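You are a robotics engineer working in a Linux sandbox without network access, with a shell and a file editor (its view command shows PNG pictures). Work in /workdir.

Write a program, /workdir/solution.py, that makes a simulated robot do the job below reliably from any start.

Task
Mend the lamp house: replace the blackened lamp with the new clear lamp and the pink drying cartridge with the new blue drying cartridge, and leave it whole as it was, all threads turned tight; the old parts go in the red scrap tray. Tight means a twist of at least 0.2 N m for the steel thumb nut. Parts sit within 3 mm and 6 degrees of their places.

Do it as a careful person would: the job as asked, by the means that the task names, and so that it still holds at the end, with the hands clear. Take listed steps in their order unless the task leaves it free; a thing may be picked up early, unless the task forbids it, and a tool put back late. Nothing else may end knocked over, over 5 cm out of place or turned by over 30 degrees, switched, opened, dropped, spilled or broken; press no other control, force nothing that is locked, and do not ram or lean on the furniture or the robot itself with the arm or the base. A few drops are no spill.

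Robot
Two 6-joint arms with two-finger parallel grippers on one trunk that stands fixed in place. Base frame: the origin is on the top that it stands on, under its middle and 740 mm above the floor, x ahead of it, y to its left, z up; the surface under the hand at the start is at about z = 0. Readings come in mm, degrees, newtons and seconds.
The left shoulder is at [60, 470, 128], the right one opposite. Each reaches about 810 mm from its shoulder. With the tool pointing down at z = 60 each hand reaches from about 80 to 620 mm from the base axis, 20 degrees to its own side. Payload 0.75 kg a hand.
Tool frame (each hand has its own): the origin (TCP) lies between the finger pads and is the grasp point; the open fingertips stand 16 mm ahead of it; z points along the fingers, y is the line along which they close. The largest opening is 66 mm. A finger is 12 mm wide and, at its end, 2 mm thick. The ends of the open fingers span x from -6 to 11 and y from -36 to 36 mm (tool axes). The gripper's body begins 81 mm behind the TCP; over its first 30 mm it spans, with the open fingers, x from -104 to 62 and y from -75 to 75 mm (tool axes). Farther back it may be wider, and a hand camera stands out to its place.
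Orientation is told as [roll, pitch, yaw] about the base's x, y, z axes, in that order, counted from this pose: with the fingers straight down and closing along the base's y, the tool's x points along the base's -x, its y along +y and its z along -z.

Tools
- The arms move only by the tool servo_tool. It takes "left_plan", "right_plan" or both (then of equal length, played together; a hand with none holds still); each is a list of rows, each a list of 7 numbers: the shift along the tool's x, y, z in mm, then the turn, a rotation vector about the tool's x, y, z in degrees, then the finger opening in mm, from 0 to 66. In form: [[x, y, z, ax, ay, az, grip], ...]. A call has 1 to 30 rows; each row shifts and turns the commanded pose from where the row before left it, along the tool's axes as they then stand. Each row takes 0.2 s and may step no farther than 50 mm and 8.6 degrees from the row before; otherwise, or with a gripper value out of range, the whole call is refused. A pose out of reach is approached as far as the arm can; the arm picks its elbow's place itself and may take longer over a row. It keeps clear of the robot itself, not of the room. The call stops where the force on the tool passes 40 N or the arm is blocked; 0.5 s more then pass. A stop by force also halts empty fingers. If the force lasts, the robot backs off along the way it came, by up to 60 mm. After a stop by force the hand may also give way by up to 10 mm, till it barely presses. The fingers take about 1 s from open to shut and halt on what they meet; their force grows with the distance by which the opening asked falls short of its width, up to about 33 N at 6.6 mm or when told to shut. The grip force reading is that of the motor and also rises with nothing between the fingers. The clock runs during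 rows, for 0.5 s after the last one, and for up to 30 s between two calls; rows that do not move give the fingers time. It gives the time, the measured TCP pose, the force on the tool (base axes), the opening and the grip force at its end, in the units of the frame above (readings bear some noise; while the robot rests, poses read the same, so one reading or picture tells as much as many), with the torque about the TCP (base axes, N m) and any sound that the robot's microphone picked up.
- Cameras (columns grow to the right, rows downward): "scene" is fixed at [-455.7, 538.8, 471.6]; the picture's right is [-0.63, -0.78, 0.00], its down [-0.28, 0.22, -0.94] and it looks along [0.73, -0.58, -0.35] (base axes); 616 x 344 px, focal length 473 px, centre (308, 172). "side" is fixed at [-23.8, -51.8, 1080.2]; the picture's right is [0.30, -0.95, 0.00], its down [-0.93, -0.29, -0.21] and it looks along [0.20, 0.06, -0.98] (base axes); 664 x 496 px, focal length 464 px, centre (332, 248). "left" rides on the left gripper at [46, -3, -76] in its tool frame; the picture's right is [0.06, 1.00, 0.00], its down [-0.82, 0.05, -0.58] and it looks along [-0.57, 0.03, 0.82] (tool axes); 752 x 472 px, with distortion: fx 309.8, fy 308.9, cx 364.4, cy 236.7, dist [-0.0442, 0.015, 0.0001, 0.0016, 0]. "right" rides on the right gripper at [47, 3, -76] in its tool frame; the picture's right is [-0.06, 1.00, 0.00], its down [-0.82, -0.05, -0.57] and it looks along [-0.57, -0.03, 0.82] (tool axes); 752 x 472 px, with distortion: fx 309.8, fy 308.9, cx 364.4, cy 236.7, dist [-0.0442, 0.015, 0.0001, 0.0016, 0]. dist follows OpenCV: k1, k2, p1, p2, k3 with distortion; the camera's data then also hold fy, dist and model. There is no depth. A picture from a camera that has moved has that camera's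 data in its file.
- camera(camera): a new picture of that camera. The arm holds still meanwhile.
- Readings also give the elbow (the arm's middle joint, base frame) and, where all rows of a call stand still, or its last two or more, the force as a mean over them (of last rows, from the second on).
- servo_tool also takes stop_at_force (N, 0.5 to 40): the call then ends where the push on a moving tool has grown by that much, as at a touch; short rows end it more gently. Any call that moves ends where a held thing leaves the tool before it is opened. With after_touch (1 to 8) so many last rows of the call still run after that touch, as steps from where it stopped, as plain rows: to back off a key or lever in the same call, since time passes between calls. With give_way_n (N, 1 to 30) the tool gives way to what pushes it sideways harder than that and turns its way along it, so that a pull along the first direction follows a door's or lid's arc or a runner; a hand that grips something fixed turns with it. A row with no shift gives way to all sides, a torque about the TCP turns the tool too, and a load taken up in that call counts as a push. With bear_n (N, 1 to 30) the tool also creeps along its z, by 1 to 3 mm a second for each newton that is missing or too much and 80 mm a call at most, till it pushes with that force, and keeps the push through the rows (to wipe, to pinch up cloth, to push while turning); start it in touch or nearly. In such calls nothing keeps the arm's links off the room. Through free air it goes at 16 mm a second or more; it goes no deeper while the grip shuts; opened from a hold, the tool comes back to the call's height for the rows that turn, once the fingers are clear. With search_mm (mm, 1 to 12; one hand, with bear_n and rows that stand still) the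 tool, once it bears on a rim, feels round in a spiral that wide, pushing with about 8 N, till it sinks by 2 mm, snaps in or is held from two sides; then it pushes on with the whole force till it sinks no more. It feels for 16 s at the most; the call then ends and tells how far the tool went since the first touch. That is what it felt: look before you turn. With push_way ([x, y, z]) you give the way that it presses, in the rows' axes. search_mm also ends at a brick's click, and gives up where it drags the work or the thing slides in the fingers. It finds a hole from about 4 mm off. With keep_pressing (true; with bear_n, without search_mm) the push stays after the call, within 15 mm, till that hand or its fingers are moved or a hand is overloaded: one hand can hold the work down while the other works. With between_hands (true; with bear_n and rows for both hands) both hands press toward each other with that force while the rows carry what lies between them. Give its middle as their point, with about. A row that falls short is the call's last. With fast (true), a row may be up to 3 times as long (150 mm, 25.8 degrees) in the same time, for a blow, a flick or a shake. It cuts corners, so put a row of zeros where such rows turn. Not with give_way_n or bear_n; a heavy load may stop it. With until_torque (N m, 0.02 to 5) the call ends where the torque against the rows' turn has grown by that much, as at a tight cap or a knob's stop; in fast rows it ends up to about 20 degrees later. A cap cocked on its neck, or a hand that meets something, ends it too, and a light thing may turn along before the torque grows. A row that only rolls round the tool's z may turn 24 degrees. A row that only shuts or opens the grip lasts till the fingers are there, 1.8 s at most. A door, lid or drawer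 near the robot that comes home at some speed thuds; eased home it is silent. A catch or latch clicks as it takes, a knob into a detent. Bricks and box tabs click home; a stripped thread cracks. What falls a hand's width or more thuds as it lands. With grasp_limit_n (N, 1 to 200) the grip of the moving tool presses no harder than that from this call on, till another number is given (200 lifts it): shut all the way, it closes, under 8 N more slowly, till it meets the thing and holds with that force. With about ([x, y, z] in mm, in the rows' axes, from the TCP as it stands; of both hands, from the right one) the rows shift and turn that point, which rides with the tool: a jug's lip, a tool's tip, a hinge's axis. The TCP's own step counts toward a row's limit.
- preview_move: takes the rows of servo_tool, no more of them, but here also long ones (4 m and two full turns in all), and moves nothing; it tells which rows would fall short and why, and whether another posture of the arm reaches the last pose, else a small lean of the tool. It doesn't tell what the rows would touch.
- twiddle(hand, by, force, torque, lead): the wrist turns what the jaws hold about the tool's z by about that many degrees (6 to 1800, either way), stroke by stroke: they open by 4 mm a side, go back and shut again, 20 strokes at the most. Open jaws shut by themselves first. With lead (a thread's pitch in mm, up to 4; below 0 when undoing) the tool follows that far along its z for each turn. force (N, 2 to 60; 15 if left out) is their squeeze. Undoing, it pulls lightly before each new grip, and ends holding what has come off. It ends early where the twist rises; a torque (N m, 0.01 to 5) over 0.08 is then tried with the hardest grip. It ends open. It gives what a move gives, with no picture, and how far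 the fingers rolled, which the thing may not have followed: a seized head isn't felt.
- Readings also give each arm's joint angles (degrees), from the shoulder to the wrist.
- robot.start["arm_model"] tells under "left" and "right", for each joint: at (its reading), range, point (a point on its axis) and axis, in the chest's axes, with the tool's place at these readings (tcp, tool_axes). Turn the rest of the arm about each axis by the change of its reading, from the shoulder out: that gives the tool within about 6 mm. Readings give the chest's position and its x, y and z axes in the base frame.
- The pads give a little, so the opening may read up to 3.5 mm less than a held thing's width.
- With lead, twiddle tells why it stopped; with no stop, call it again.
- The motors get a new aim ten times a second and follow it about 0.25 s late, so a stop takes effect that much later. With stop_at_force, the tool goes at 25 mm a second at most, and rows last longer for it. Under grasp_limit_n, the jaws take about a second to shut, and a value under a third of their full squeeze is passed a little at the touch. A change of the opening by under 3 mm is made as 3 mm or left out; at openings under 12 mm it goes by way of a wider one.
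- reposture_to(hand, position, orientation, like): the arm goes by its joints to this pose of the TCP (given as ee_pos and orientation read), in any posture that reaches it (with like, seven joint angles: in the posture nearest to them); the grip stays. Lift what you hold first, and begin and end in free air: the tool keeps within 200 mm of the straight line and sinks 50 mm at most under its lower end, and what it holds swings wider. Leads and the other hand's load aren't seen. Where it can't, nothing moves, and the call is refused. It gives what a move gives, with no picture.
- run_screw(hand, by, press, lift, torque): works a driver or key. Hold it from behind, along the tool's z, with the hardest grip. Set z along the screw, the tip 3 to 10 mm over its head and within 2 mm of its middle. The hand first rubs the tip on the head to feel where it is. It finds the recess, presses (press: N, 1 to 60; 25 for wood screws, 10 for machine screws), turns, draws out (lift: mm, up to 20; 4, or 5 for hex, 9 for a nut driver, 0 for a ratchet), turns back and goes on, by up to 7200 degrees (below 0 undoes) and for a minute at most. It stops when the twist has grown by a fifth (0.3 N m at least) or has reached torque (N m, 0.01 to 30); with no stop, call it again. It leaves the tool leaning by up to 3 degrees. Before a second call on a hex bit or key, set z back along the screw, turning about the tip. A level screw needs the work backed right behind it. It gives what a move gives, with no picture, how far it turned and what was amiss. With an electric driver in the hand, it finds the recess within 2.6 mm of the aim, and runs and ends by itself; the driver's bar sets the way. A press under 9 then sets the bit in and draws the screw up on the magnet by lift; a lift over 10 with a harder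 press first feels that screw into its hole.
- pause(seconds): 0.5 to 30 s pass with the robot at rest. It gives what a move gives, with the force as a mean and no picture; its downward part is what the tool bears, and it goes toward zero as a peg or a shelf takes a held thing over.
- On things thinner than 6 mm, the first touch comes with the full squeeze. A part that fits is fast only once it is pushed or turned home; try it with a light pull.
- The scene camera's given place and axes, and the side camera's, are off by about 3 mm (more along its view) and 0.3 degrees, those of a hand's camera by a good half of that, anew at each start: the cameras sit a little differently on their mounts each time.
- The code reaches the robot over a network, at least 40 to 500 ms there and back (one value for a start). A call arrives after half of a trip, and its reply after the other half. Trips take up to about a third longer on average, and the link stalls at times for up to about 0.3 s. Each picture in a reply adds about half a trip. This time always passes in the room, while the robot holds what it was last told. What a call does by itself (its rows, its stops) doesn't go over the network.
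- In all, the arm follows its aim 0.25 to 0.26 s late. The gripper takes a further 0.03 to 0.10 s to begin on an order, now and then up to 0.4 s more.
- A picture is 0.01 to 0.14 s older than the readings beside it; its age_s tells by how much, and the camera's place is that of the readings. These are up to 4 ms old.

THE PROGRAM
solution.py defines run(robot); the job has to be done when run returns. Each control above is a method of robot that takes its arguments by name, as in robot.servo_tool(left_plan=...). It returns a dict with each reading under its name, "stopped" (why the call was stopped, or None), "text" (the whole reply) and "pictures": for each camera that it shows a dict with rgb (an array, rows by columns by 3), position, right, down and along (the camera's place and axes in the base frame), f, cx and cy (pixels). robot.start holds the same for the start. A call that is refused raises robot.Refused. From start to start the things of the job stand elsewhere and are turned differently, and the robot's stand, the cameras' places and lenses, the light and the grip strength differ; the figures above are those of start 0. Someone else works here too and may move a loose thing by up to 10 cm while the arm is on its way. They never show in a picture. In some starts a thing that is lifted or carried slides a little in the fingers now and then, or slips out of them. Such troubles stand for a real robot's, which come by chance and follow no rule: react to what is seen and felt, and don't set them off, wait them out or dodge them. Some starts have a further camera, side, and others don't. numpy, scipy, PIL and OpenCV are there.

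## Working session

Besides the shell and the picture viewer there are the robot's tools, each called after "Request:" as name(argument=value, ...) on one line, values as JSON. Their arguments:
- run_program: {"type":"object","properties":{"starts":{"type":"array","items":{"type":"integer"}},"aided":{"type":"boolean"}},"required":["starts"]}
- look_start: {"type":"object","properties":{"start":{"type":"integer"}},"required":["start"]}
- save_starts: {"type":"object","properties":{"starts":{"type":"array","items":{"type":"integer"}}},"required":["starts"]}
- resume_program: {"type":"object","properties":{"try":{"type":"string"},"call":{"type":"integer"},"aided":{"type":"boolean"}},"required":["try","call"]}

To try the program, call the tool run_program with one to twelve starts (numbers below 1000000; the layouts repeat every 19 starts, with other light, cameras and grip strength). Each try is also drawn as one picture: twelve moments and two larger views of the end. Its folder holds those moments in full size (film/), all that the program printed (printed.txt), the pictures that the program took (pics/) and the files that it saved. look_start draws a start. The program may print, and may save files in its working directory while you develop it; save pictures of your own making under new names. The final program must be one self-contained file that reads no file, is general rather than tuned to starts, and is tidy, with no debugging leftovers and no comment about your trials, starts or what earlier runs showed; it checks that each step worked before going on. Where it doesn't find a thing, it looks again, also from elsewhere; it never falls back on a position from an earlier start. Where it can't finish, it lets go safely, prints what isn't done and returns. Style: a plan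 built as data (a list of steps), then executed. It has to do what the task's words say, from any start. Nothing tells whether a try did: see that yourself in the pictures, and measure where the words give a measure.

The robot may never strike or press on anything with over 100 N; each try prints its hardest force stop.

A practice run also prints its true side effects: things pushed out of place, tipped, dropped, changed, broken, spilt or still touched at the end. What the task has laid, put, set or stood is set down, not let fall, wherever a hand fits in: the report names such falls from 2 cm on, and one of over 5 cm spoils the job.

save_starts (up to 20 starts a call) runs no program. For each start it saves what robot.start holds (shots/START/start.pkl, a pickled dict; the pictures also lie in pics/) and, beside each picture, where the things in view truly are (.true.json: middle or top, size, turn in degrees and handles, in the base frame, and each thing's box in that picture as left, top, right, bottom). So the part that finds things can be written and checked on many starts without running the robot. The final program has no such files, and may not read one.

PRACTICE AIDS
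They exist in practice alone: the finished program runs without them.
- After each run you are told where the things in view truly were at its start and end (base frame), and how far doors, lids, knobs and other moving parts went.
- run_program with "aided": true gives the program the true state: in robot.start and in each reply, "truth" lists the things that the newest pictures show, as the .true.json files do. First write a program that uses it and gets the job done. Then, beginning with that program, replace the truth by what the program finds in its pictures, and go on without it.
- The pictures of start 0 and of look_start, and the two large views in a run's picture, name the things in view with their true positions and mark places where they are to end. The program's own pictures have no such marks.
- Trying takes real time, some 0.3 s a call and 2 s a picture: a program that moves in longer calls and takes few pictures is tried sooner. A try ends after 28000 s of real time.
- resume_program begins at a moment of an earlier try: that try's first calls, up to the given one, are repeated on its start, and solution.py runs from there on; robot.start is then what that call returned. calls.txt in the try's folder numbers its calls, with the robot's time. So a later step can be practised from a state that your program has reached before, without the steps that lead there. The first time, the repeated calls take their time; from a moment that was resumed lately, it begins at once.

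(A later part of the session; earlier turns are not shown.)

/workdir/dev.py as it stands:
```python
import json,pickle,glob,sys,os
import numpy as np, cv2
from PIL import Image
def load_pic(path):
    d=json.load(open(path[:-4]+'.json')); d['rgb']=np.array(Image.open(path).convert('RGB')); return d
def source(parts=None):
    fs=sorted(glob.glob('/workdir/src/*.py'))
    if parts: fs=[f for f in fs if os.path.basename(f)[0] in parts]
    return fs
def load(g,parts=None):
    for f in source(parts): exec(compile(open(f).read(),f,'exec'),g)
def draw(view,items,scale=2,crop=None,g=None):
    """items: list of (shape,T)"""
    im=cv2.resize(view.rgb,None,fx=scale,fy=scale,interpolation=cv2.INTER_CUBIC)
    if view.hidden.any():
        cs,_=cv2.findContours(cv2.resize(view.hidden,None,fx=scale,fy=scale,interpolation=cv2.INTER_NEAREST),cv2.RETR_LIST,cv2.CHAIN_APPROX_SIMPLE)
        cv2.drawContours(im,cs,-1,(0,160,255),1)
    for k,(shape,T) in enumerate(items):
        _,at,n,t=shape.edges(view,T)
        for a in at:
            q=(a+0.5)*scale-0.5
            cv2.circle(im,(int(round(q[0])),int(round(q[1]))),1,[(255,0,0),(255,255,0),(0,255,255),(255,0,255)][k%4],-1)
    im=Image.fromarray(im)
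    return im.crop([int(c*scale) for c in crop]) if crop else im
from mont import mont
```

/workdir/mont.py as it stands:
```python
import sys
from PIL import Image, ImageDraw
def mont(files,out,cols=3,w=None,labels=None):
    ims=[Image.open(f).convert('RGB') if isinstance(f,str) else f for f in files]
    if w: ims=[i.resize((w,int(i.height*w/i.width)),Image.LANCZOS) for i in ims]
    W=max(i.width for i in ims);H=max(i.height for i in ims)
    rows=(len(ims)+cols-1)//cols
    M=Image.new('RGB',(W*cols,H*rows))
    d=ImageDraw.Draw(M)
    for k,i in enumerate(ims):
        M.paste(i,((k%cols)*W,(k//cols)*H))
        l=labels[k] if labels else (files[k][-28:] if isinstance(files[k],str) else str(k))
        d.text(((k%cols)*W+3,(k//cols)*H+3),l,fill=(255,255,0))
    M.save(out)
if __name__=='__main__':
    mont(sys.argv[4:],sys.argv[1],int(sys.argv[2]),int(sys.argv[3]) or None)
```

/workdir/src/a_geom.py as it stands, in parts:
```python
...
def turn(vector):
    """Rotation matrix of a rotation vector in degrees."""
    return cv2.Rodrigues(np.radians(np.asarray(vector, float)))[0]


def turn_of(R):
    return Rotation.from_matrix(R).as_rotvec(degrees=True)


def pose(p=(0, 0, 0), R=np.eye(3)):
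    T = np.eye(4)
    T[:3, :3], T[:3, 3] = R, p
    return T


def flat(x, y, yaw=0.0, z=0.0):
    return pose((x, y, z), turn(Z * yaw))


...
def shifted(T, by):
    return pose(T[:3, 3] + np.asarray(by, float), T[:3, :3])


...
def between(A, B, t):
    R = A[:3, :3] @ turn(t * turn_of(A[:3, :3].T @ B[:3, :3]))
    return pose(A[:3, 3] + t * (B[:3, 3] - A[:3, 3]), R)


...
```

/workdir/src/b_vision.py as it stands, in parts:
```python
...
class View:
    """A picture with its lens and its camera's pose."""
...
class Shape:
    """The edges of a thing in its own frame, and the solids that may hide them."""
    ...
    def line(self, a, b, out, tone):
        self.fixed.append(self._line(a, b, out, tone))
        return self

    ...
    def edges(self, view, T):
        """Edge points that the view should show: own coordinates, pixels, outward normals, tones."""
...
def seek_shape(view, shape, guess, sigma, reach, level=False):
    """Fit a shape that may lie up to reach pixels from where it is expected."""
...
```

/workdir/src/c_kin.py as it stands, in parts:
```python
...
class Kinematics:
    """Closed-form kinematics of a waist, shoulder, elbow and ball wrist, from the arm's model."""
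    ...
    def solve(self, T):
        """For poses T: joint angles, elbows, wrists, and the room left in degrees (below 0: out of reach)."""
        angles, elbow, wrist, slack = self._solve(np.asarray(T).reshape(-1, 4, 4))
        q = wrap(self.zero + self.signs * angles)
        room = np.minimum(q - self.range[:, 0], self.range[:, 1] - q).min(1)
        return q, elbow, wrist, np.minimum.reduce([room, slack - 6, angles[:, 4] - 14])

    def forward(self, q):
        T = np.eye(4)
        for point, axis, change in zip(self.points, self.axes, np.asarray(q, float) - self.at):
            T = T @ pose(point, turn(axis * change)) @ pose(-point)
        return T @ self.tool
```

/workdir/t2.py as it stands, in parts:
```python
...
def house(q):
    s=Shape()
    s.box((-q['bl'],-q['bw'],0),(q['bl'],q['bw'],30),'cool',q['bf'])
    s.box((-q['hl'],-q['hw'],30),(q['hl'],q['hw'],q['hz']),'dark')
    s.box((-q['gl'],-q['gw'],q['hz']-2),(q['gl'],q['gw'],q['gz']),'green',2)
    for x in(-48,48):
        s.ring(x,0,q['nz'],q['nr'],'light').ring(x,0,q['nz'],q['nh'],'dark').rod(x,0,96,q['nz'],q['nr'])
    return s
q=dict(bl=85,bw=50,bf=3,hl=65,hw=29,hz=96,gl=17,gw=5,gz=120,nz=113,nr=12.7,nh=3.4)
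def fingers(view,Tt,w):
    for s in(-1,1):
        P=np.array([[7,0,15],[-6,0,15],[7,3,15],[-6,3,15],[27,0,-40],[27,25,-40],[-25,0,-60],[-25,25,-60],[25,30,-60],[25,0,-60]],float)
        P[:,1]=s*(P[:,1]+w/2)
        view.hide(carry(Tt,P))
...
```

```bash
cd /workdir; cat > t5.py <<'E'
from t2 import *
load(globals(),'c')
from scipy.optimize import least_squares
q['bf']=5
np.set_printoptions(suppress=True,linewidth=170)
for s in(4,13,15,16,22):
  L=pickle.load(open(f'runs/005_start{s}/log.pkl','rb')); T0=L['H']; print(s)
  d=pickle.load(open(f'shots/{s}/start.pkl','rb'))
  for h in('left','right'):
    k=Kinematics(d['arm_model'][h],pose(d['chest position']))
    obs=[]
    for e in L['log']:
        if e['tag']!='house' or e['h']!=h: continue
        v=View(e['pic']); Tt=e['T']; fingers(v,Tt,66)
        f=seek_shape(v,house(q),T0,[15,15,15,4,4,4],40)
        obs.append((k.solve(Tt)[0][0],Tt,T0@inv(f.T)@Tt,inv(Tt)@v.T))
    if len(obs)<3: continue
    print('   mount var',np.std([o[3][:3,3] for o in obs],0).round(2))
    def res(x):
        r=[]
        for qq,Tt,Tr,_ in obs:
            P=k.forward(qq+x[:6])@inv(k.forward(qq))@Tt@pose(x[6:9],turn(x[9:12]))
            Hh=T0@flat(*x[12:15])@inv(T0)
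            r+=[*(P[:3,3]-(Hh@Tr)[:3,3])/0.4,*turn_of(P[:3,:3]@(Hh@Tr)[:3,:3].T)/0.15]
        return np.r_[r,x[:6]/3,x[6:9]/1.5,x[9:12]/0.2,x[12:15]/0.3]
    o=least_squares(res,np.zeros(15)); print(' ',h,o.x.round(1))
    print((o.fun[:6*len(obs)].reshape(-1,6)*[.4,.4,.4,.15,.15,.15]).round(1))
E
python3 t5.py
```

```text
4
   mount var [0.3  0.33 0.39]
  left [ 0.3 -0.4  0.5  1.9 -2.   0.2 -1.1 -0.   2.   0.2  0.3 -0.   0.2  0.5 -1.1]
[[ 0.2 -0.3  0.7  0.1 -0.1 -0. ]
 [ 0.1 -0.3  0.3  0.1 -0.1 -0. ]
 [ 0.3  0.   0.2 -0.2  0.2 -0. ]
 [ 0.3  0.5 -1.1 -0.1  0.  -0.1]
 [-0.4 -0.8 -0.1  0.2  0.2 -0.1]]
13
   mount var [0.28 0.58 0.24]
  left [-1.6  0.4 -0.6  1.4  3.3 -3.2 -1.5 -1.1 -1.2  0.1  0.2  0.  -0.5 -0.1  1.3]
[[-0.5 -0.1 -0.4 -0.1 -0.1  0.1]
 [ 0.   0.2 -0.  -0.1  0.1  0. ]
 [-0.1  0.1  0.   0.1  0.1  0. ]
 [-0.  -0.1  0.8  0.2 -0.1  0.1]
 [ 0.2  0.7 -0.6 -0.2 -0.1  0. ]]
   mount var [0.29 0.61 0.19]
  right [-0.6 -1.1  1.1  3.3 -1.5  2.1  2.4  0.8 -0.5  0.   0.1  0.  -0.9  0.7  0.9]
[[ 0.2 -0.   0.3  0.  -0.2  0. ]
 [ 0.5  0.7  0.6 -0.2  0.2  0. ]
 [ 0.4  0.3  0.6 -0.1  0.  -0. ]
 [ 0.4 -0.3 -1.9  0.  -0.1  0. ]
 [-0.9  1.3  0.7 -0.1  0.  -0. ]]
15
   mount var [0.58 0.6  0.35]
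  left [ 0.  -0.9  1.3  3.4 -3.7  0.6 -1.8 -0.5  1.6  0.1 -0.1 -0.   0.9  0.1 -1.4]
[[ 0.3 -0.1  0.4 -0.2 -0.1 -0.1]
 [ 0.1 -0.4  0.4  0.1 -0.1 -0.1]
 [ 0.2 -0.4  0.5  0.1 -0.1 -0.1]
 [ 0.5  0.5 -1.9 -0.1  0.1  0.1]
 [-0.4 -1.1  0.8  0.2  0.   0. ]]
   mount var [0.32 0.6  0.33]
  right [-0.4  0.8 -0.4 -1.8  2.3  1.2 -0.6  1.3 -0.4  0.1  0.3  0.   1.  -0.6 -0.9]
[[-0.6 -0.3  0.   0.2 -0.2 -0. ]
 [-0.4 -0.6 -0.5  0.2  0.  -0.1]
 [ 0.3 -0.5 -0.   0.2  0.3 -0.1]
 [-0.7  0.1  1.1  0.1 -0.2  0. ]
 [ 0.9 -0.7 -1.2  0.1  0.2  0.1]]
16
   mount var [0.6  0.57 0.32]
  left [-0.  -0.1 -0.3  0.2 -0.3  0.4  0.6 -0.7 -0.5  0.1  0.1 -0.  -0.  -0.   0. ]
[[-0.1  0.1  0.1 -0.  -0.   0. ]
 [-0.   0.1 -0.2  0.  -0.1  0. ]
 [-0.  -0.1 -0.2  0.  -0.   0. ]
 [ 0.1 -0.1  0.2 -0.   0.  -0.1]]
   mount var [0.56 0.45 0.35]
  right [ 1.4  1.2 -1.4 -3.8 -0.2 -2.2 -1.5 -0.3 -0.2  0.1  0.1 -0.   0.  -0.  -0. ]
[[-0.1 -0.1 -0.   0.1  0.  -0. ]
 [ 0.1  0.   0.1 -0.1 -0.   0.1]
 [ 0.   0.  -0.  -0.   0.  -0. ]]
22
   mount var [0.5  0.4  0.35]
  left [-0.  -0.1 -0.   0.2 -0.5 -0.6  1.4  0.7 -3.2 -0.1  0.1  0.  -0.   0.1 -0.3]
[[-0.1  0.  -0.3 -0.  -0.1 -0. ]
 [ 0.   0.   0.  -0.  -0.  -0. ]
 [-0.1  0.1 -0.1  0.  -0.  -0. ]
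 [ 0.3 -0.1  0.1 -0.   0.1  0. ]
 [-0.1  0.   0.2 -0.   0.  -0.1]]
```

```bash
cd /workdir; cat > solution.py <<'E'
import sys; sys.path.insert(0,'/workdir')
from dev import *
load(globals(),'abc')
LOG=[]
class A:
    def __init__(s,robot,h):
        s.robot,s.h=robot,h; r=robot.start; s.take(r); s.C=s.T
        s.kin=Kinematics(r['arm_model'][h],pose(r['chest position'],np.array(r['chest axes']).T)); s.g=66
    def take(s,r):
        s.r=r; s.T=pose(r[s.h+'_ee_pos'],Rotation.from_euler('xyz',r[s.h+'_orientation'],degrees=True).as_matrix()@DOWN); return r
    def log(s,tag):
        LOG.append(dict(tag=tag,C=s.C,T=s.T,t=s.r['time_s'],F=s.r[s.h+'_force'],M=s.r[s.h+'_ft_torque'],q=s.r[s.h+'_joint angles']))
    def path(s,Ts,tag,**k):
        rows=[]
        for T in Ts:
            D=inv(s.C)@T; s.C=T
            rows.append([float(x) for x in(*D[:3,3],*turn_of(D[:3,:3]),s.g)])
        s.take(s.robot.servo_tool(**{s.h+'_plan':rows},**k)); s.log(tag)
    def go(s,T,tag,n=1,**k):
        d,a=gap(s.C,T); n=int(max(n,np.ceil(d/35),np.ceil(a/8)))
        s.path([between(s.C,T,(i+1)/n) for i in range(n)],tag,**k)
    def pause(s,t,tag='pause'):
        s.take(s.robot.pause(seconds=t)); s.log(tag)
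def run(robot):
    a=A(robot,'left'); a.log('start'); a.pause(1)
    a.go(pose((250,a.T[1,3],290),DOWN),'big'); a.pause(1)
    T0=pose((180,100,200),turn(Z*-50)@DOWN)
    a.go(T0,'big')
    for i in range(5): a.pause(.5)
    a.pause(3)
    q0=a.kin.solve(T0)[0][0]
    F=lambda dq:a.kin.forward(q0+dq)@inv(a.kin.forward(q0))@T0
    for sgn in(1,-1,1):
        for i in range(12):
            a.go(F(np.array([1,1,-1,1,1,1])*sgn*(i-5)*0.2),'ramp'); a.pause(.5)
    rng=np.random.default_rng(0)
    for i in range(10):
        a.go(shifted(T0,rng.normal(size=3)*20),'away')
        a.go(T0,'back',n=3); a.pause(1)
    for amp in (1.0,0.6):
      for i in range(8):
        a.go(shifted(T0,rng.normal(size=3)*20),'away')
        a.go(T0,'back',n=3)
        v=np.array([1,1,-1,1,1,1])*amp
        a.path([F(v*x) for x in(1,1,-.85,-.85,.7,.7,-.55,-.55,.42,.42,-.3,-.3,.2,.2,-.1,-.1,0)],'dither%g'%amp); a.pause(1)
    pickle.dump(dict(log=LOG,model=robot.start['arm_model']['left']),open('log.pkl','wb'))
E
cat > t6.py <<'E'
from dev import *
load(globals(),'abc')
np.set_printoptions(suppress=True,linewidth=170,precision=2)
def jac(k,q):
    T=k.forward(q);J=[]
    for e in np.eye(6):
        S=k.forward(q+e*.01); J.append(np.r_[(S[:3,3]-T[:3,3])/1000,np.radians(turn_of(S[:3,:3]@T[:3,:3].T))]/np.radians(.01))
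    return np.array(J).T
def table(path):
    L=pickle.load(open(path,'rb')); k=Kinematics(L['model'],pose((0,0,128))); out=[]
    for e in L['log']:
        qc=k.solve(e['C'])[0][0]; q=k.solve(e['T'])[0][0]
        out.append((e['tag'],qc,q,jac(k,q).T@np.r_[e['F'],e['M']],e['T'][:3,3]-e['C'][:3,3],e['t']))
    return out
if __name__=='__main__':
    o=table(sys.argv[1])
    for i,(tag,qc,q,tau,d,t) in enumerate(o[:11]): print(tag,t,q-qc,tau,d)
    q0=o[5][1]
    for i,(tag,qc,q,tau,d,t) in enumerate(o):
        if tag=='pause' and o[i-1][0]=='ramp' and i<62: print('ramp %.1f'%(qc-q0)[0],q-q0,'moved after',np.abs(q-o[i-1][2]).max().round(2))
    for name in('back','dither1','dither0.6'):
        D=np.array([np.r_[x[2]-x[1],x[4]] for i,x in enumerate(o) if x[0]=='pause' and o[i-1][0]==name]); print(name,D.mean(0),D.std(0))
    P=[x for x in o[5:] if x[0]=='pause']
    for j in range(6):
        x=np.array([(p[2]-p[1])[j] for p in P]);y=np.array([p[3][j] for p in P]); c=np.polyfit(x,y,1); print(j,c,np.std(y-np.polyval(c,x)).round(3),x.min().round(2),x.max().round(2))
E
```

```text
(no output)
```

Request:
run_program(starts=[22,15], aided=true)

```text
start 22: the program ran to its end; ended at 254 s after 176 calls; force stops 0; side effects: none; picture: runs/006_start22/film.png
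truly, at the start (base frame, mm): lamp house base middle [175.0, 71.0, 52.0], turned -64.0 degrees; lamp hood middle [180.0, 73.0, 75.0], turned -64.0 degrees; blue drying cartridge middle [257.0, -110.0, 10.0], turned 161.0 degrees; clear lamp middle [175.0, -81.0, 14.0], turned 24.0 degrees; steel thumb nut middle [159.0, 117.0, 104.0], turned -64.0 degrees; steel thumb nut middle [201.0, 30.0, 104.0], turned -64.0 degrees; lamp scrap top [30.0, -240.0, 4.0], turned -90.0 degrees; leaflet middle [404.0, 73.0, 133.0], turned -89.0 degrees; spares holder middle [180.0, -240.0, 10.0], turned -90.0 degrees; red scrap tray middle [30.0, -240.0, 15.0], turned -90.0 degrees
truly, at the end (base frame, mm): lamp house base middle [175.0, 71.0, 52.0], turned -64.0 degrees; lamp hood middle [180.0, 73.0, 75.0], turned -64.0 degrees; blue drying cartridge middle [257.0, -110.0, 10.0], turned 161.0 degrees; clear lamp middle [175.0, -81.0, 14.0], turned 24.0 degrees; steel thumb nut middle [159.0, 117.0, 104.0], turned -64.0 degrees; steel thumb nut middle [201.0, 30.0, 104.0], turned -64.0 degrees; lamp scrap top [30.0, -240.0, 4.0], turned -90.0 degrees; leaflet middle [404.0, 73.0, 133.0], turned -89.0 degrees; spares holder middle [180.0, -240.0, 10.0], turned -90.0 degrees; red scrap tray middle [30.0, -240.0, 15.0], turned -90.0 degrees

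start 15: the program ran to its end; ended at 239 s after 176 calls; force stops 0; side effects: none; picture: runs/006_start15/film.png
truly, at the start (base frame, mm): lamp house base middle [152.0, 45.0, 52.0], turned -75.0 degrees; lamp hood middle [157.0, 46.0, 75.0], turned -75.0 degrees; blue drying cartridge middle [118.0, -113.0, 10.0], turned -4.0 degrees; clear lamp middle [361.0, -214.0, 14.0], turned -57.0 degrees; steel thumb nut middle [145.0, 93.0, 104.0], turned -75.0 degrees; steel thumb nut middle [169.0, 0.0, 104.0], turned -75.0 degrees; lamp scrap top [80.0, -240.0, 4.0], turned -90.0 degrees; leaflet middle [448.0, 81.0, 133.0], turned -74.0 degrees; spares holder middle [230.0, -240.0, 10.0], turned -90.0 degrees; red scrap tray middle [80.0, -240.0, 15.0], turned -90.0 degrees
truly, at the end (base frame, mm): lamp house base middle [152.0, 45.0, 52.0], turned -75.0 degrees; lamp hood middle [157.0, 46.0, 75.0], turned -75.0 degrees; blue drying cartridge middle [118.0, -113.0, 10.0], turned -4.0 degrees; clear lamp middle [361.0, -214.0, 14.0], turned -57.0 degrees; steel thumb nut middle [145.0, 93.0, 104.0], turned -75.0 degrees; steel thumb nut middle [169.0, 0.0, 104.0], turned -75.0 degrees; lamp scrap top [80.0, -240.0, 4.0], turned -90.0 degrees; spares holder middle [230.0, -240.0, 10.0], turned -90.0 degrees; leaflet middle [448.0, 81.0, 133.0], turned -74.0 degrees; red scrap tray middle [80.0, -240.0, 15.0], turned -90.0 degrees
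```

```bash
cd /workdir; python3 t6.py runs/006_start22/log.pkl;  python3 t6.py runs/006_start15/log.pkl | tail -9
```

```text
start 0.0 [0. 0. 0. 0. 0. 0.] [ 0.26 -0.09  0.06  0.15  0.09 -0.02] [0. 0. 0.]
pause 1.6 [-0.04  0.01 -0.03  0.06 -0.05 -0.02] [ 0.01 -0.09 -0.75 -0.03 -0.48  0.03] [ 0.2 -0.2  0.1]
big 2.7 [-0.22  0.69 -0.34  0.01  0.01 -0.62] [-0.16  0.26 -1.81 -0.1  -1.56 -0.05] [ 2.6 -1.6 -2.6]
pause 4.4 [-0.25  0.45 -0.04  0.01 -0.05 -0.44] [-0.24 -0.22 -2.28 -0.19 -1.49 -0.1 ] [ 2.1 -0.5 -2.6]
big 6.4 [-0.01 -0.43 -0.37 -0.46  0.24  0.82] [ 0.12 -0.75 -0.77  0.1  -0.04  0.1 ] [1.6 0.5 4.9]
pause 7.6 [-0.06 -0.42 -0.22 -0.32  0.12  0.46] [ 0.01 -0.69 -0.73  0.01 -0.09  0.09] [1.4 0.6 4. ]
pause 8.8 [-0.06 -0.44 -0.16 -0.32  0.08  0.46] [-0.16 -0.81 -0.86 -0.08 -0.09  0.07] [1.4 0.7 3.8]
pause 9.9 [-0.05 -0.44 -0.12 -0.32  0.04  0.47] [ 0.27 -0.96 -0.98  0.08 -0.13  0.05] [1.3 0.7 3.6]
pause 11.1 [-0.05 -0.38 -0.17 -0.28  0.13  0.46] [ 0.03 -0.58 -0.2   0.01  0.23  0.07] [1.2 0.7 3.5]
pause 12.2 [-0.04 -0.39 -0.13 -0.28  0.09  0.48] [ 0.2  -0.58 -0.65  0.12 -0.1   0.11] [1.1 0.7 3.3]
pause 15.9 [-0.03 -0.35 -0.08 -0.34  0.14  0.4 ] [ 0.09 -0.62 -0.5   0.09 -0.01  0.08] [1.1 1.  2.8]
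ramp -1.0 [-0.69 -0.38  0.87 -1.23 -0.87 -0.58] moved after 0.08
ramp -0.8 [-0.68 -0.42  0.9  -1.26 -0.95 -0.57] moved after 0.03
ramp -0.6 [-0.67 -0.41  0.86 -1.   -0.81 -0.58] moved after 0.01
ramp -0.4 [-0.36 -0.49  0.94 -1.   -0.81 -0.38] moved after 0.01
ramp -0.2 [-0.37 -0.47  0.76 -0.45 -0.33 -0.33] moved after 0.09
ramp -0.0 [-0.12 -0.43  0.64 -0.45 -0.24 -0.29] moved after 0.09
ramp 0.2 [ 0.13 -0.42  0.6  -0.45 -0.22 -0.04] moved after 0.06
ramp 0.4 [ 0.39  0.05  0.09 -0.26  0.29  0.41] moved after 0.29
ramp 0.6 [ 0.48  0.27 -0.16  0.18  0.57  0.57] moved after 0.06
ramp 0.8 [ 0.74  0.32 -0.14  0.18  0.51  0.72] moved after 0.04
ramp 1.0 [ 0.94  0.68 -0.61  0.25  1.02  0.92] moved after 0.07
ramp 1.2 [ 1.17  0.74 -0.69  0.68  1.29  1.13] moved after 0.03
ramp 1.0 [ 1.14  0.73 -0.65  0.43  0.94  1.12] moved after 0.03
ramp 0.8 [ 1.13  0.75 -0.69  0.43  0.95  1.11] moved after 0.01
ramp 0.6 [ 1.08  0.69 -0.6   0.05  0.53  1.08] moved after 0.03
ramp 0.4 [ 0.78  0.75 -0.67  0.09  0.64  0.88] moved after 0.11
ramp 0.2 [ 0.64  0.64 -0.2  -0.27  0.21  0.85] moved after 0.05
ramp -0.0 [ 0.39  0.62 -0.19 -0.27  0.23  0.61] moved after 0.0
ramp -0.2 [ 0.17  0.35  0.27 -0.46 -0.43  0.41] moved after 0.05
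ramp -0.4 [-0.18  0.31  0.27 -0.46 -0.39  0.06] moved after 0.02
ramp -0.6 [-0.22  0.09  0.58 -0.89 -0.74 -0.34] moved after 0.02
ramp -0.8 [-0.51  0.04  0.56 -0.89 -0.69 -0.63] moved after 0.07
ramp -1.0 [-0.53 -0.3   0.8  -1.41 -0.81 -0.61] moved after 0.04
ramp -1.2 [-0.87 -0.61  1.15 -1.5  -1.36 -0.83] moved after 0.02
ramp -1.0 [-0.88 -0.69  1.32 -1.24 -1.34 -0.86] moved after 0.03
back [ 0.18  0.28  0.28 -0.59 -0.05  0.33  0.59  0.79 -3.39] [0.21 0.47 0.36 0.05 0.1  0.33 1.25 1.79 2.01]
dither1 [ 0.12 -0.09  0.46 -0.36 -0.09  0.07 -0.1   1.64 -1.76] [0.09 0.13 0.1  0.06 0.09 0.11 0.58 0.34 0.67]
dither0.6 [-0.02 -0.14  0.52 -0.23 -0.21 -0.05  0.42  1.66 -1.77] [0.08 0.14 0.12 0.06 0.17 0.14 0.42 0.47 0.79]
0 [0.5  0.02] 0.189 -0.17 0.49
1 [-0.02  0.13] 0.39 -0.62 0.84
2 [ 3.42 -1.04] 1.01 -0.27 0.84
3 [0.28 0.14] 0.146 -0.85 -0.06
4 [-0.56 -0.12] 0.927 -0.52 0.24
5 [ 0.19 -0.02] 0.046 -0.36 0.73
back [ 0.16 -0.04  0.58 -0.38 -0.4   0.21 -0.05  0.92 -2.73] [0.28 0.48 0.44 0.07 0.1  0.26 1.65 2.03 1.88]
dither1 [ 0.17 -0.34  0.57 -0.37 -0.33  0.25 -0.35  1.4  -0.66] [0.09 0.11 0.12 0.09 0.1  0.13 0.53 0.65 0.47]
dither0.6 [ 0.09 -0.37  0.69 -0.36 -0.39  0.27  0.06  1.85 -1.04] [0.09 0.14 0.15 0.05 0.15 0.1  0.57 0.74 0.91]
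0 [ 0.62 -0.09] 0.231 -0.25 0.6
1 [-0.43  0.16] 0.28 -0.89 0.59
2 [ 3.64 -1.76] 0.885 -0.24 1.17
3 [0.38 0.18] 0.165 -0.84 -0.21
4 [-2.26 -0.77] 0.948 -0.63 0.2
5 [ 0.18 -0.04] 0.034 -0.15 0.95
```

```bash
cd /workdir; cat > t7.py <<'E'
from dev import *
load(globals(),'abc')
from scipy.optimize import least_squares
np.set_printoptions(suppress=True,linewidth=170,precision=2)
def tool(r,h): return pose(r[h+'_ee_pos'],Rotation.from_euler('xyz',r[h+'_orientation'],degrees=True).as_matrix()@DOWN)
def fshape(p,w):
    s=Shape(1.5)
    xa,xb,zt,dy,kb,ka,kt,t=p
    for g in(-1,1):
        y=g*(w/2+dy)
        s.line((xa-1,y,zt),(xb+1,y,zt),(0,-g,1),'dark')
        s.line((xb-kb*2,y,zt-2),(xb-kb*40,y,zt-40),(-1,-g,0),'dark')
        s.line((xa+ka*2,y+g*(t+kt*2),zt-2),(xa+ka*25,y+g*(t+kt*25),zt-25),(1,0,1),'dark')
    return s
p=np.array([5.5,-4.5,14,0.3,0.25,0.25,0.3,2])
data=[]
for s in range(39):
    d=pickle.load(open(f'shots/{s}/start.pkl','rb'))
    for h in('left','right'):
        v=View(d['pictures'][h]); v.T=inv(tool(d,h))@v.T; data.append(((s,h),v,d[h+'_gripper_width']))
M={k:v.T for k,v,w in data}
for s in(4,13,15,16,22):
    for e in pickle.load(open(f'runs/005_start{s}/log.pkl','rb'))['log']:
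        if e['tag']=='fingers':
            v=View(e['pic']); v.T=M[(s,'left')]; data.append(((s,'left'),v,e['w']))
print([w for k,v,w in data[-12:]])
if __name__=='__main__':
  ims=[]
  for k,v,w in data[-6:]:
    f=seek_shape(v,fshape(p,w),np.eye(4),[2,2,2,.01,.01,.01],15); print(f.share,f.T[:3,3])
    ims.append(draw(v,[(fshape(p,w),f.T)],1.5,(100,130,640,400)))
  mont(ims,'v/a.png',2)
E
python3 t7.py
```

```text
[65.9, 45.1, 30.0, 15.1, 0.0, 65.6, 66.0, 45.0, 30.0, 15.0, 0.0, 65.6]
0.574468085106383 [ 3.24 -0.63  1.64]
0.5319148936170213 [ 3.63 -0.63  0.87]
0.5106382978723404 [ 3.59 -0.64  1.33]
0.48936170212765956 [ 3.72 -0.6   1.43]
0.44680851063829785 [ 3.41 -0.55  1.38]
0.5851063829787234 [ 3.21 -0.63  1.73]
```

View /workdir/v/a.png

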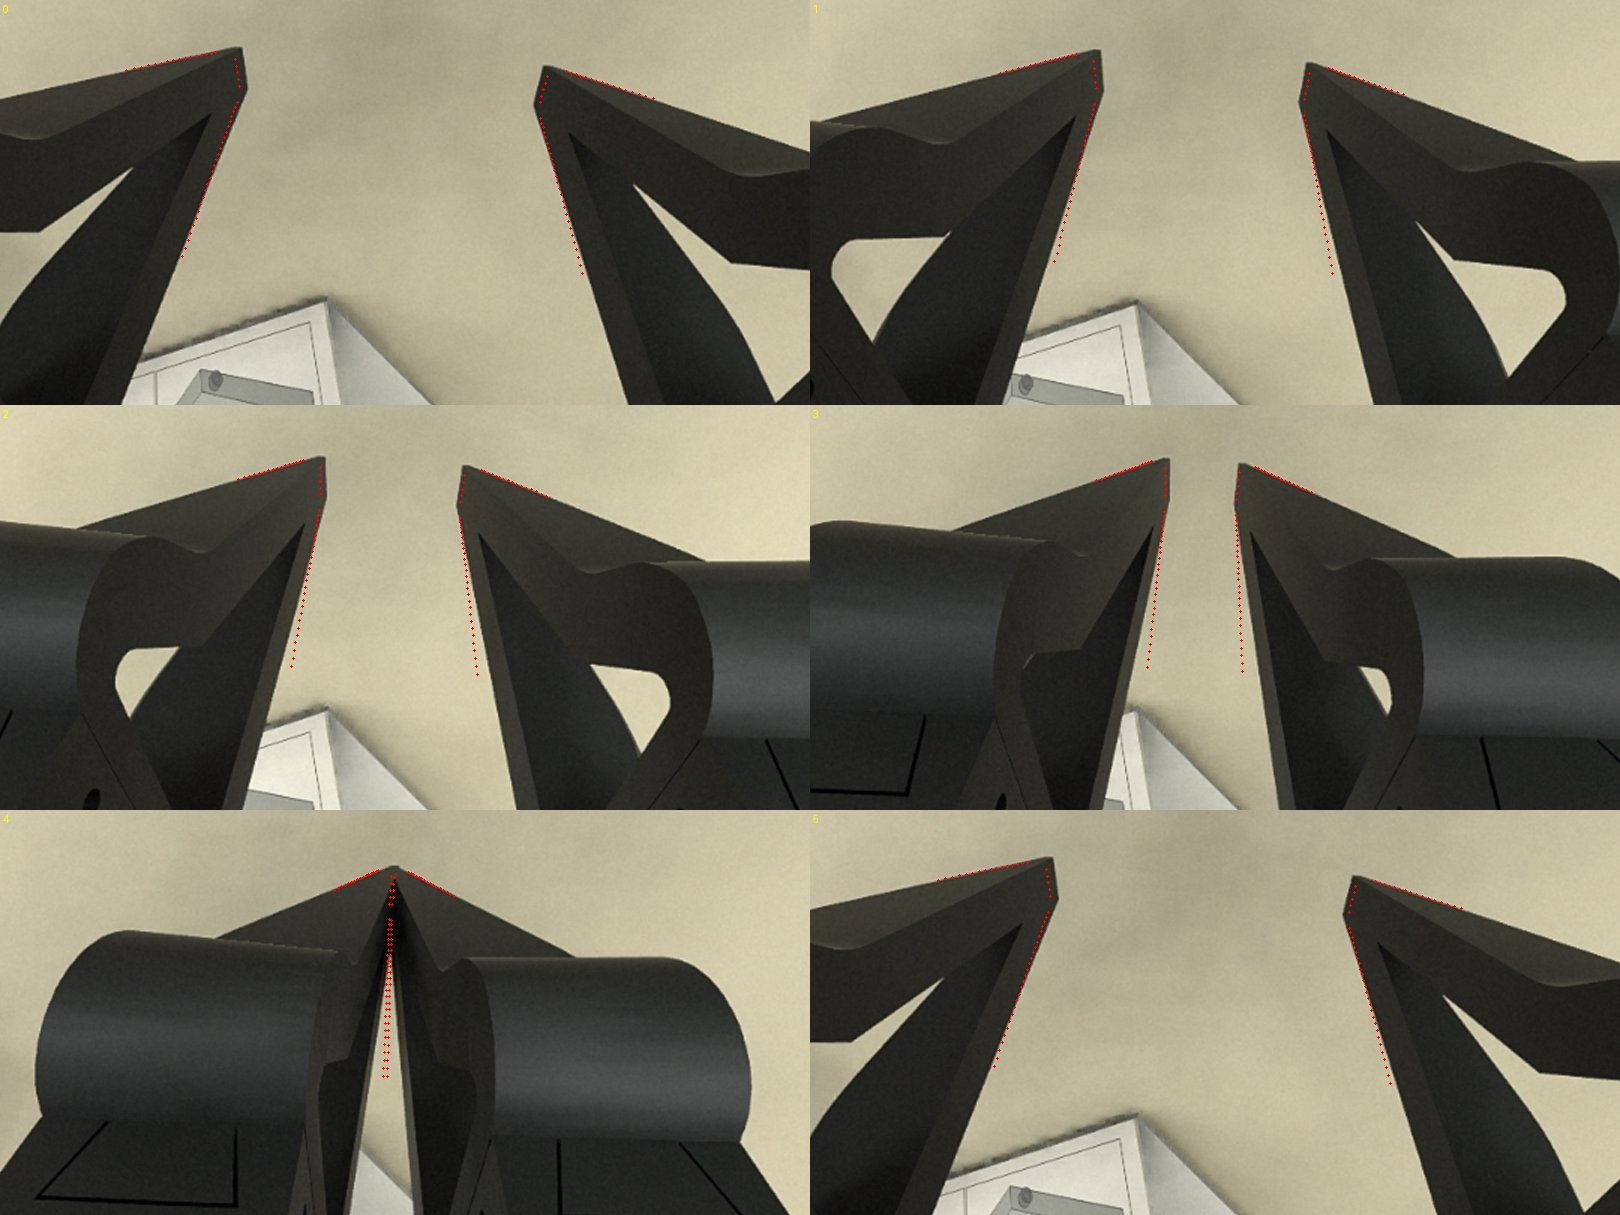

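```bash
cd /workdir; cat >> dev.py <<'E'
def bundle(g,make,p,obs,sig,reaches=(6,4,3,2,2),psig=None,verbose=True):
    """obs: list of dict(view,T,guess,group,arg). make(p,arg)->shape. Poses shared per group."""
    from scipy.spatial import cKDTree
    p=np.array(p,float); p0=p.copy(); n=len(p); psig=np.ones(n)*3 if psig is None else np.array(psig,float)
    groups=sorted({o['group'] for o in obs},key=str); gi={k:i for i,k in enumerate(groups)}
    Ts={o['group']:o['T'] for o in obs}; G={o['group']:o.get('guess',o['T']) for o in obs}
    for reach in reaches:
        N=np.zeros((n+6*len(groups),)*2); b=np.zeros(len(N)); allm=[]
        for o in obs:
            v=o['view'];T=Ts[o['group']]
            _,at,nr,tones=make(p,o.get('arg')).edges(v,T)
            off,st=g['nearest_edges'](v,at,nr,tones,reach); goal=at+nr*off[:,None]
            def res(pp,TT):
                _,a2,n2,t2=make(pp,o.get('arg')).edges(v,TT)
                _,i=cKDTree(np.c_[a2,n2*20,t2*50]).query(np.c_[at,nr*20,tones*50])
                return ((a2[i]-at)*n2[i]).sum(1)
            m=-off; J=[res(p+.02*e*min(1,psig@e),T)/(.02*min(1,psig@e)) for e in np.eye(n)]+[res(p,g['nudged'](T,.01*e))/.01 for e in np.eye(6)]
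            J=np.array(J).T; w=np.clip((st-4)/16,0,1)/(1+(m/(.4*reach))**2)**2*(np.abs(J*np.r_[np.minimum(psig,1),np.ones(6)]).max(1)<40)
            idx=np.r_[np.arange(n),n+6*gi[o['group']]+np.arange(6)]
            N[np.ix_(idx,idx)]+=J.T@(J*w[:,None]); b[idx]+=J.T@(w*m); allm.append(np.abs(m)<1)
        N[:n,:n]+=np.diag(1/psig**2); b[:n]+=(p-p0)/psig**2
        for k in groups:
            D=g['inv'](G[k])@Ts[k]; d=np.r_[D[:3,3],g['turn_of'](D[:3,:3])]; i=n+6*gi[k]+np.arange(6)
            N[i,i]+=1/np.square(sig); b[i]+=d/np.square(sig)
        x=-np.linalg.solve(N,b); p+=x[:n]
        for k in groups: Ts[k]=g['nudged'](Ts[k],x[n+6*gi[k]:n+6*gi[k]+6])
        if verbose: print(reach,p.round(2),np.concatenate(allm).mean().round(2))
    print('sd',np.sqrt(np.diag(np.linalg.inv(N)))[:n].round(2))
    return p,Ts
E
cat > t8.py <<'E'
from t7 import *
def fshape(p,w):
    s=Shape(1.0)
    xa,xb,zt,dy,kb,ka,kt,t,ky=p
    for g in(-1,1):
        y=g*(w/2+dy)
        s.line((xa-1,y,zt),(xb+1,y,zt),(0,-g,1),'dark')
        s.line((xb-kb*2,y+g*ky*2,zt-2),(xb-kb*40,y+g*ky*40,zt-40),(-1,-g,0),'dark')
        s.line((xa+ka*2,y+g*(t+kt*2),zt-2),(xa+ka*25,y+g*(t+kt*25),zt-25),(1,0,1),'dark')
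    return s
p=np.array([7.5,-2.5,14,-0.6,0.25,0.25,0.3,2,0.07])
obs=[]
for k,v,w in data:
    if w<5: continue
    f=seek_shape(v,fshape(p,w),np.eye(4),[2,2,2,.01,.01,.01],15)
    obs.append(dict(view=v,T=f.T,guess=np.eye(4),group=k,arg=w))
p,Ts=bundle(globals(),fshape,p,obs,[1.5,1.5,1.5,.15,.15,.15],(6,4,3,2,2,2),[3,3,3,3,.3,.3,.3,1,.1])
A=np.array([T[:3,3] for T in Ts.values()]); print(A.mean(0),A.std(0)); print(np.array([T[:3,3] for k,T in Ts.items() if k[1]=='left']).mean(0))
ims=[]
for o in obs[-5:]+obs[:1]:
    ims.append(draw(o['view'],[(fshape(p,o['arg']),Ts[o['group']])],1.5,(100,130,640,400)))
mont(ims,'v/a.png',2)
E
python3 t8.py
```

```text
[65.9, 45.1, 30.0, 15.1, 0.0, 65.6, 66.0, 45.0, 30.0, 15.0, 0.0, 65.6]
6 [ 8.36 -1.51 16.17 -0.07  0.34  0.21  0.41  1.99  0.09] 0.67
4 [ 8.31 -1.49 16.16 -0.06  0.36  0.2   0.43  2.22  0.1 ] 0.98
3 [ 8.3  -1.48 16.13 -0.06  0.36  0.2   0.43  2.28  0.1 ] 0.98
2 [ 8.3  -1.48 16.13 -0.06  0.36  0.2   0.43  2.31  0.1 ] 0.98
2 [ 8.3  -1.48 16.12 -0.06  0.36  0.2   0.43  2.31  0.1 ] 0.98
2 [ 8.3  -1.48 16.13 -0.06  0.36  0.2   0.43  2.31  0.1 ] 0.98
sd [0.19 0.18 0.19 0.03 0.   0.   0.02 0.3  0.  ]
[0.01 0.01 0.01] [1.55 1.19 1.76]
[ 0.1  -0.07 -0.5 ]
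```

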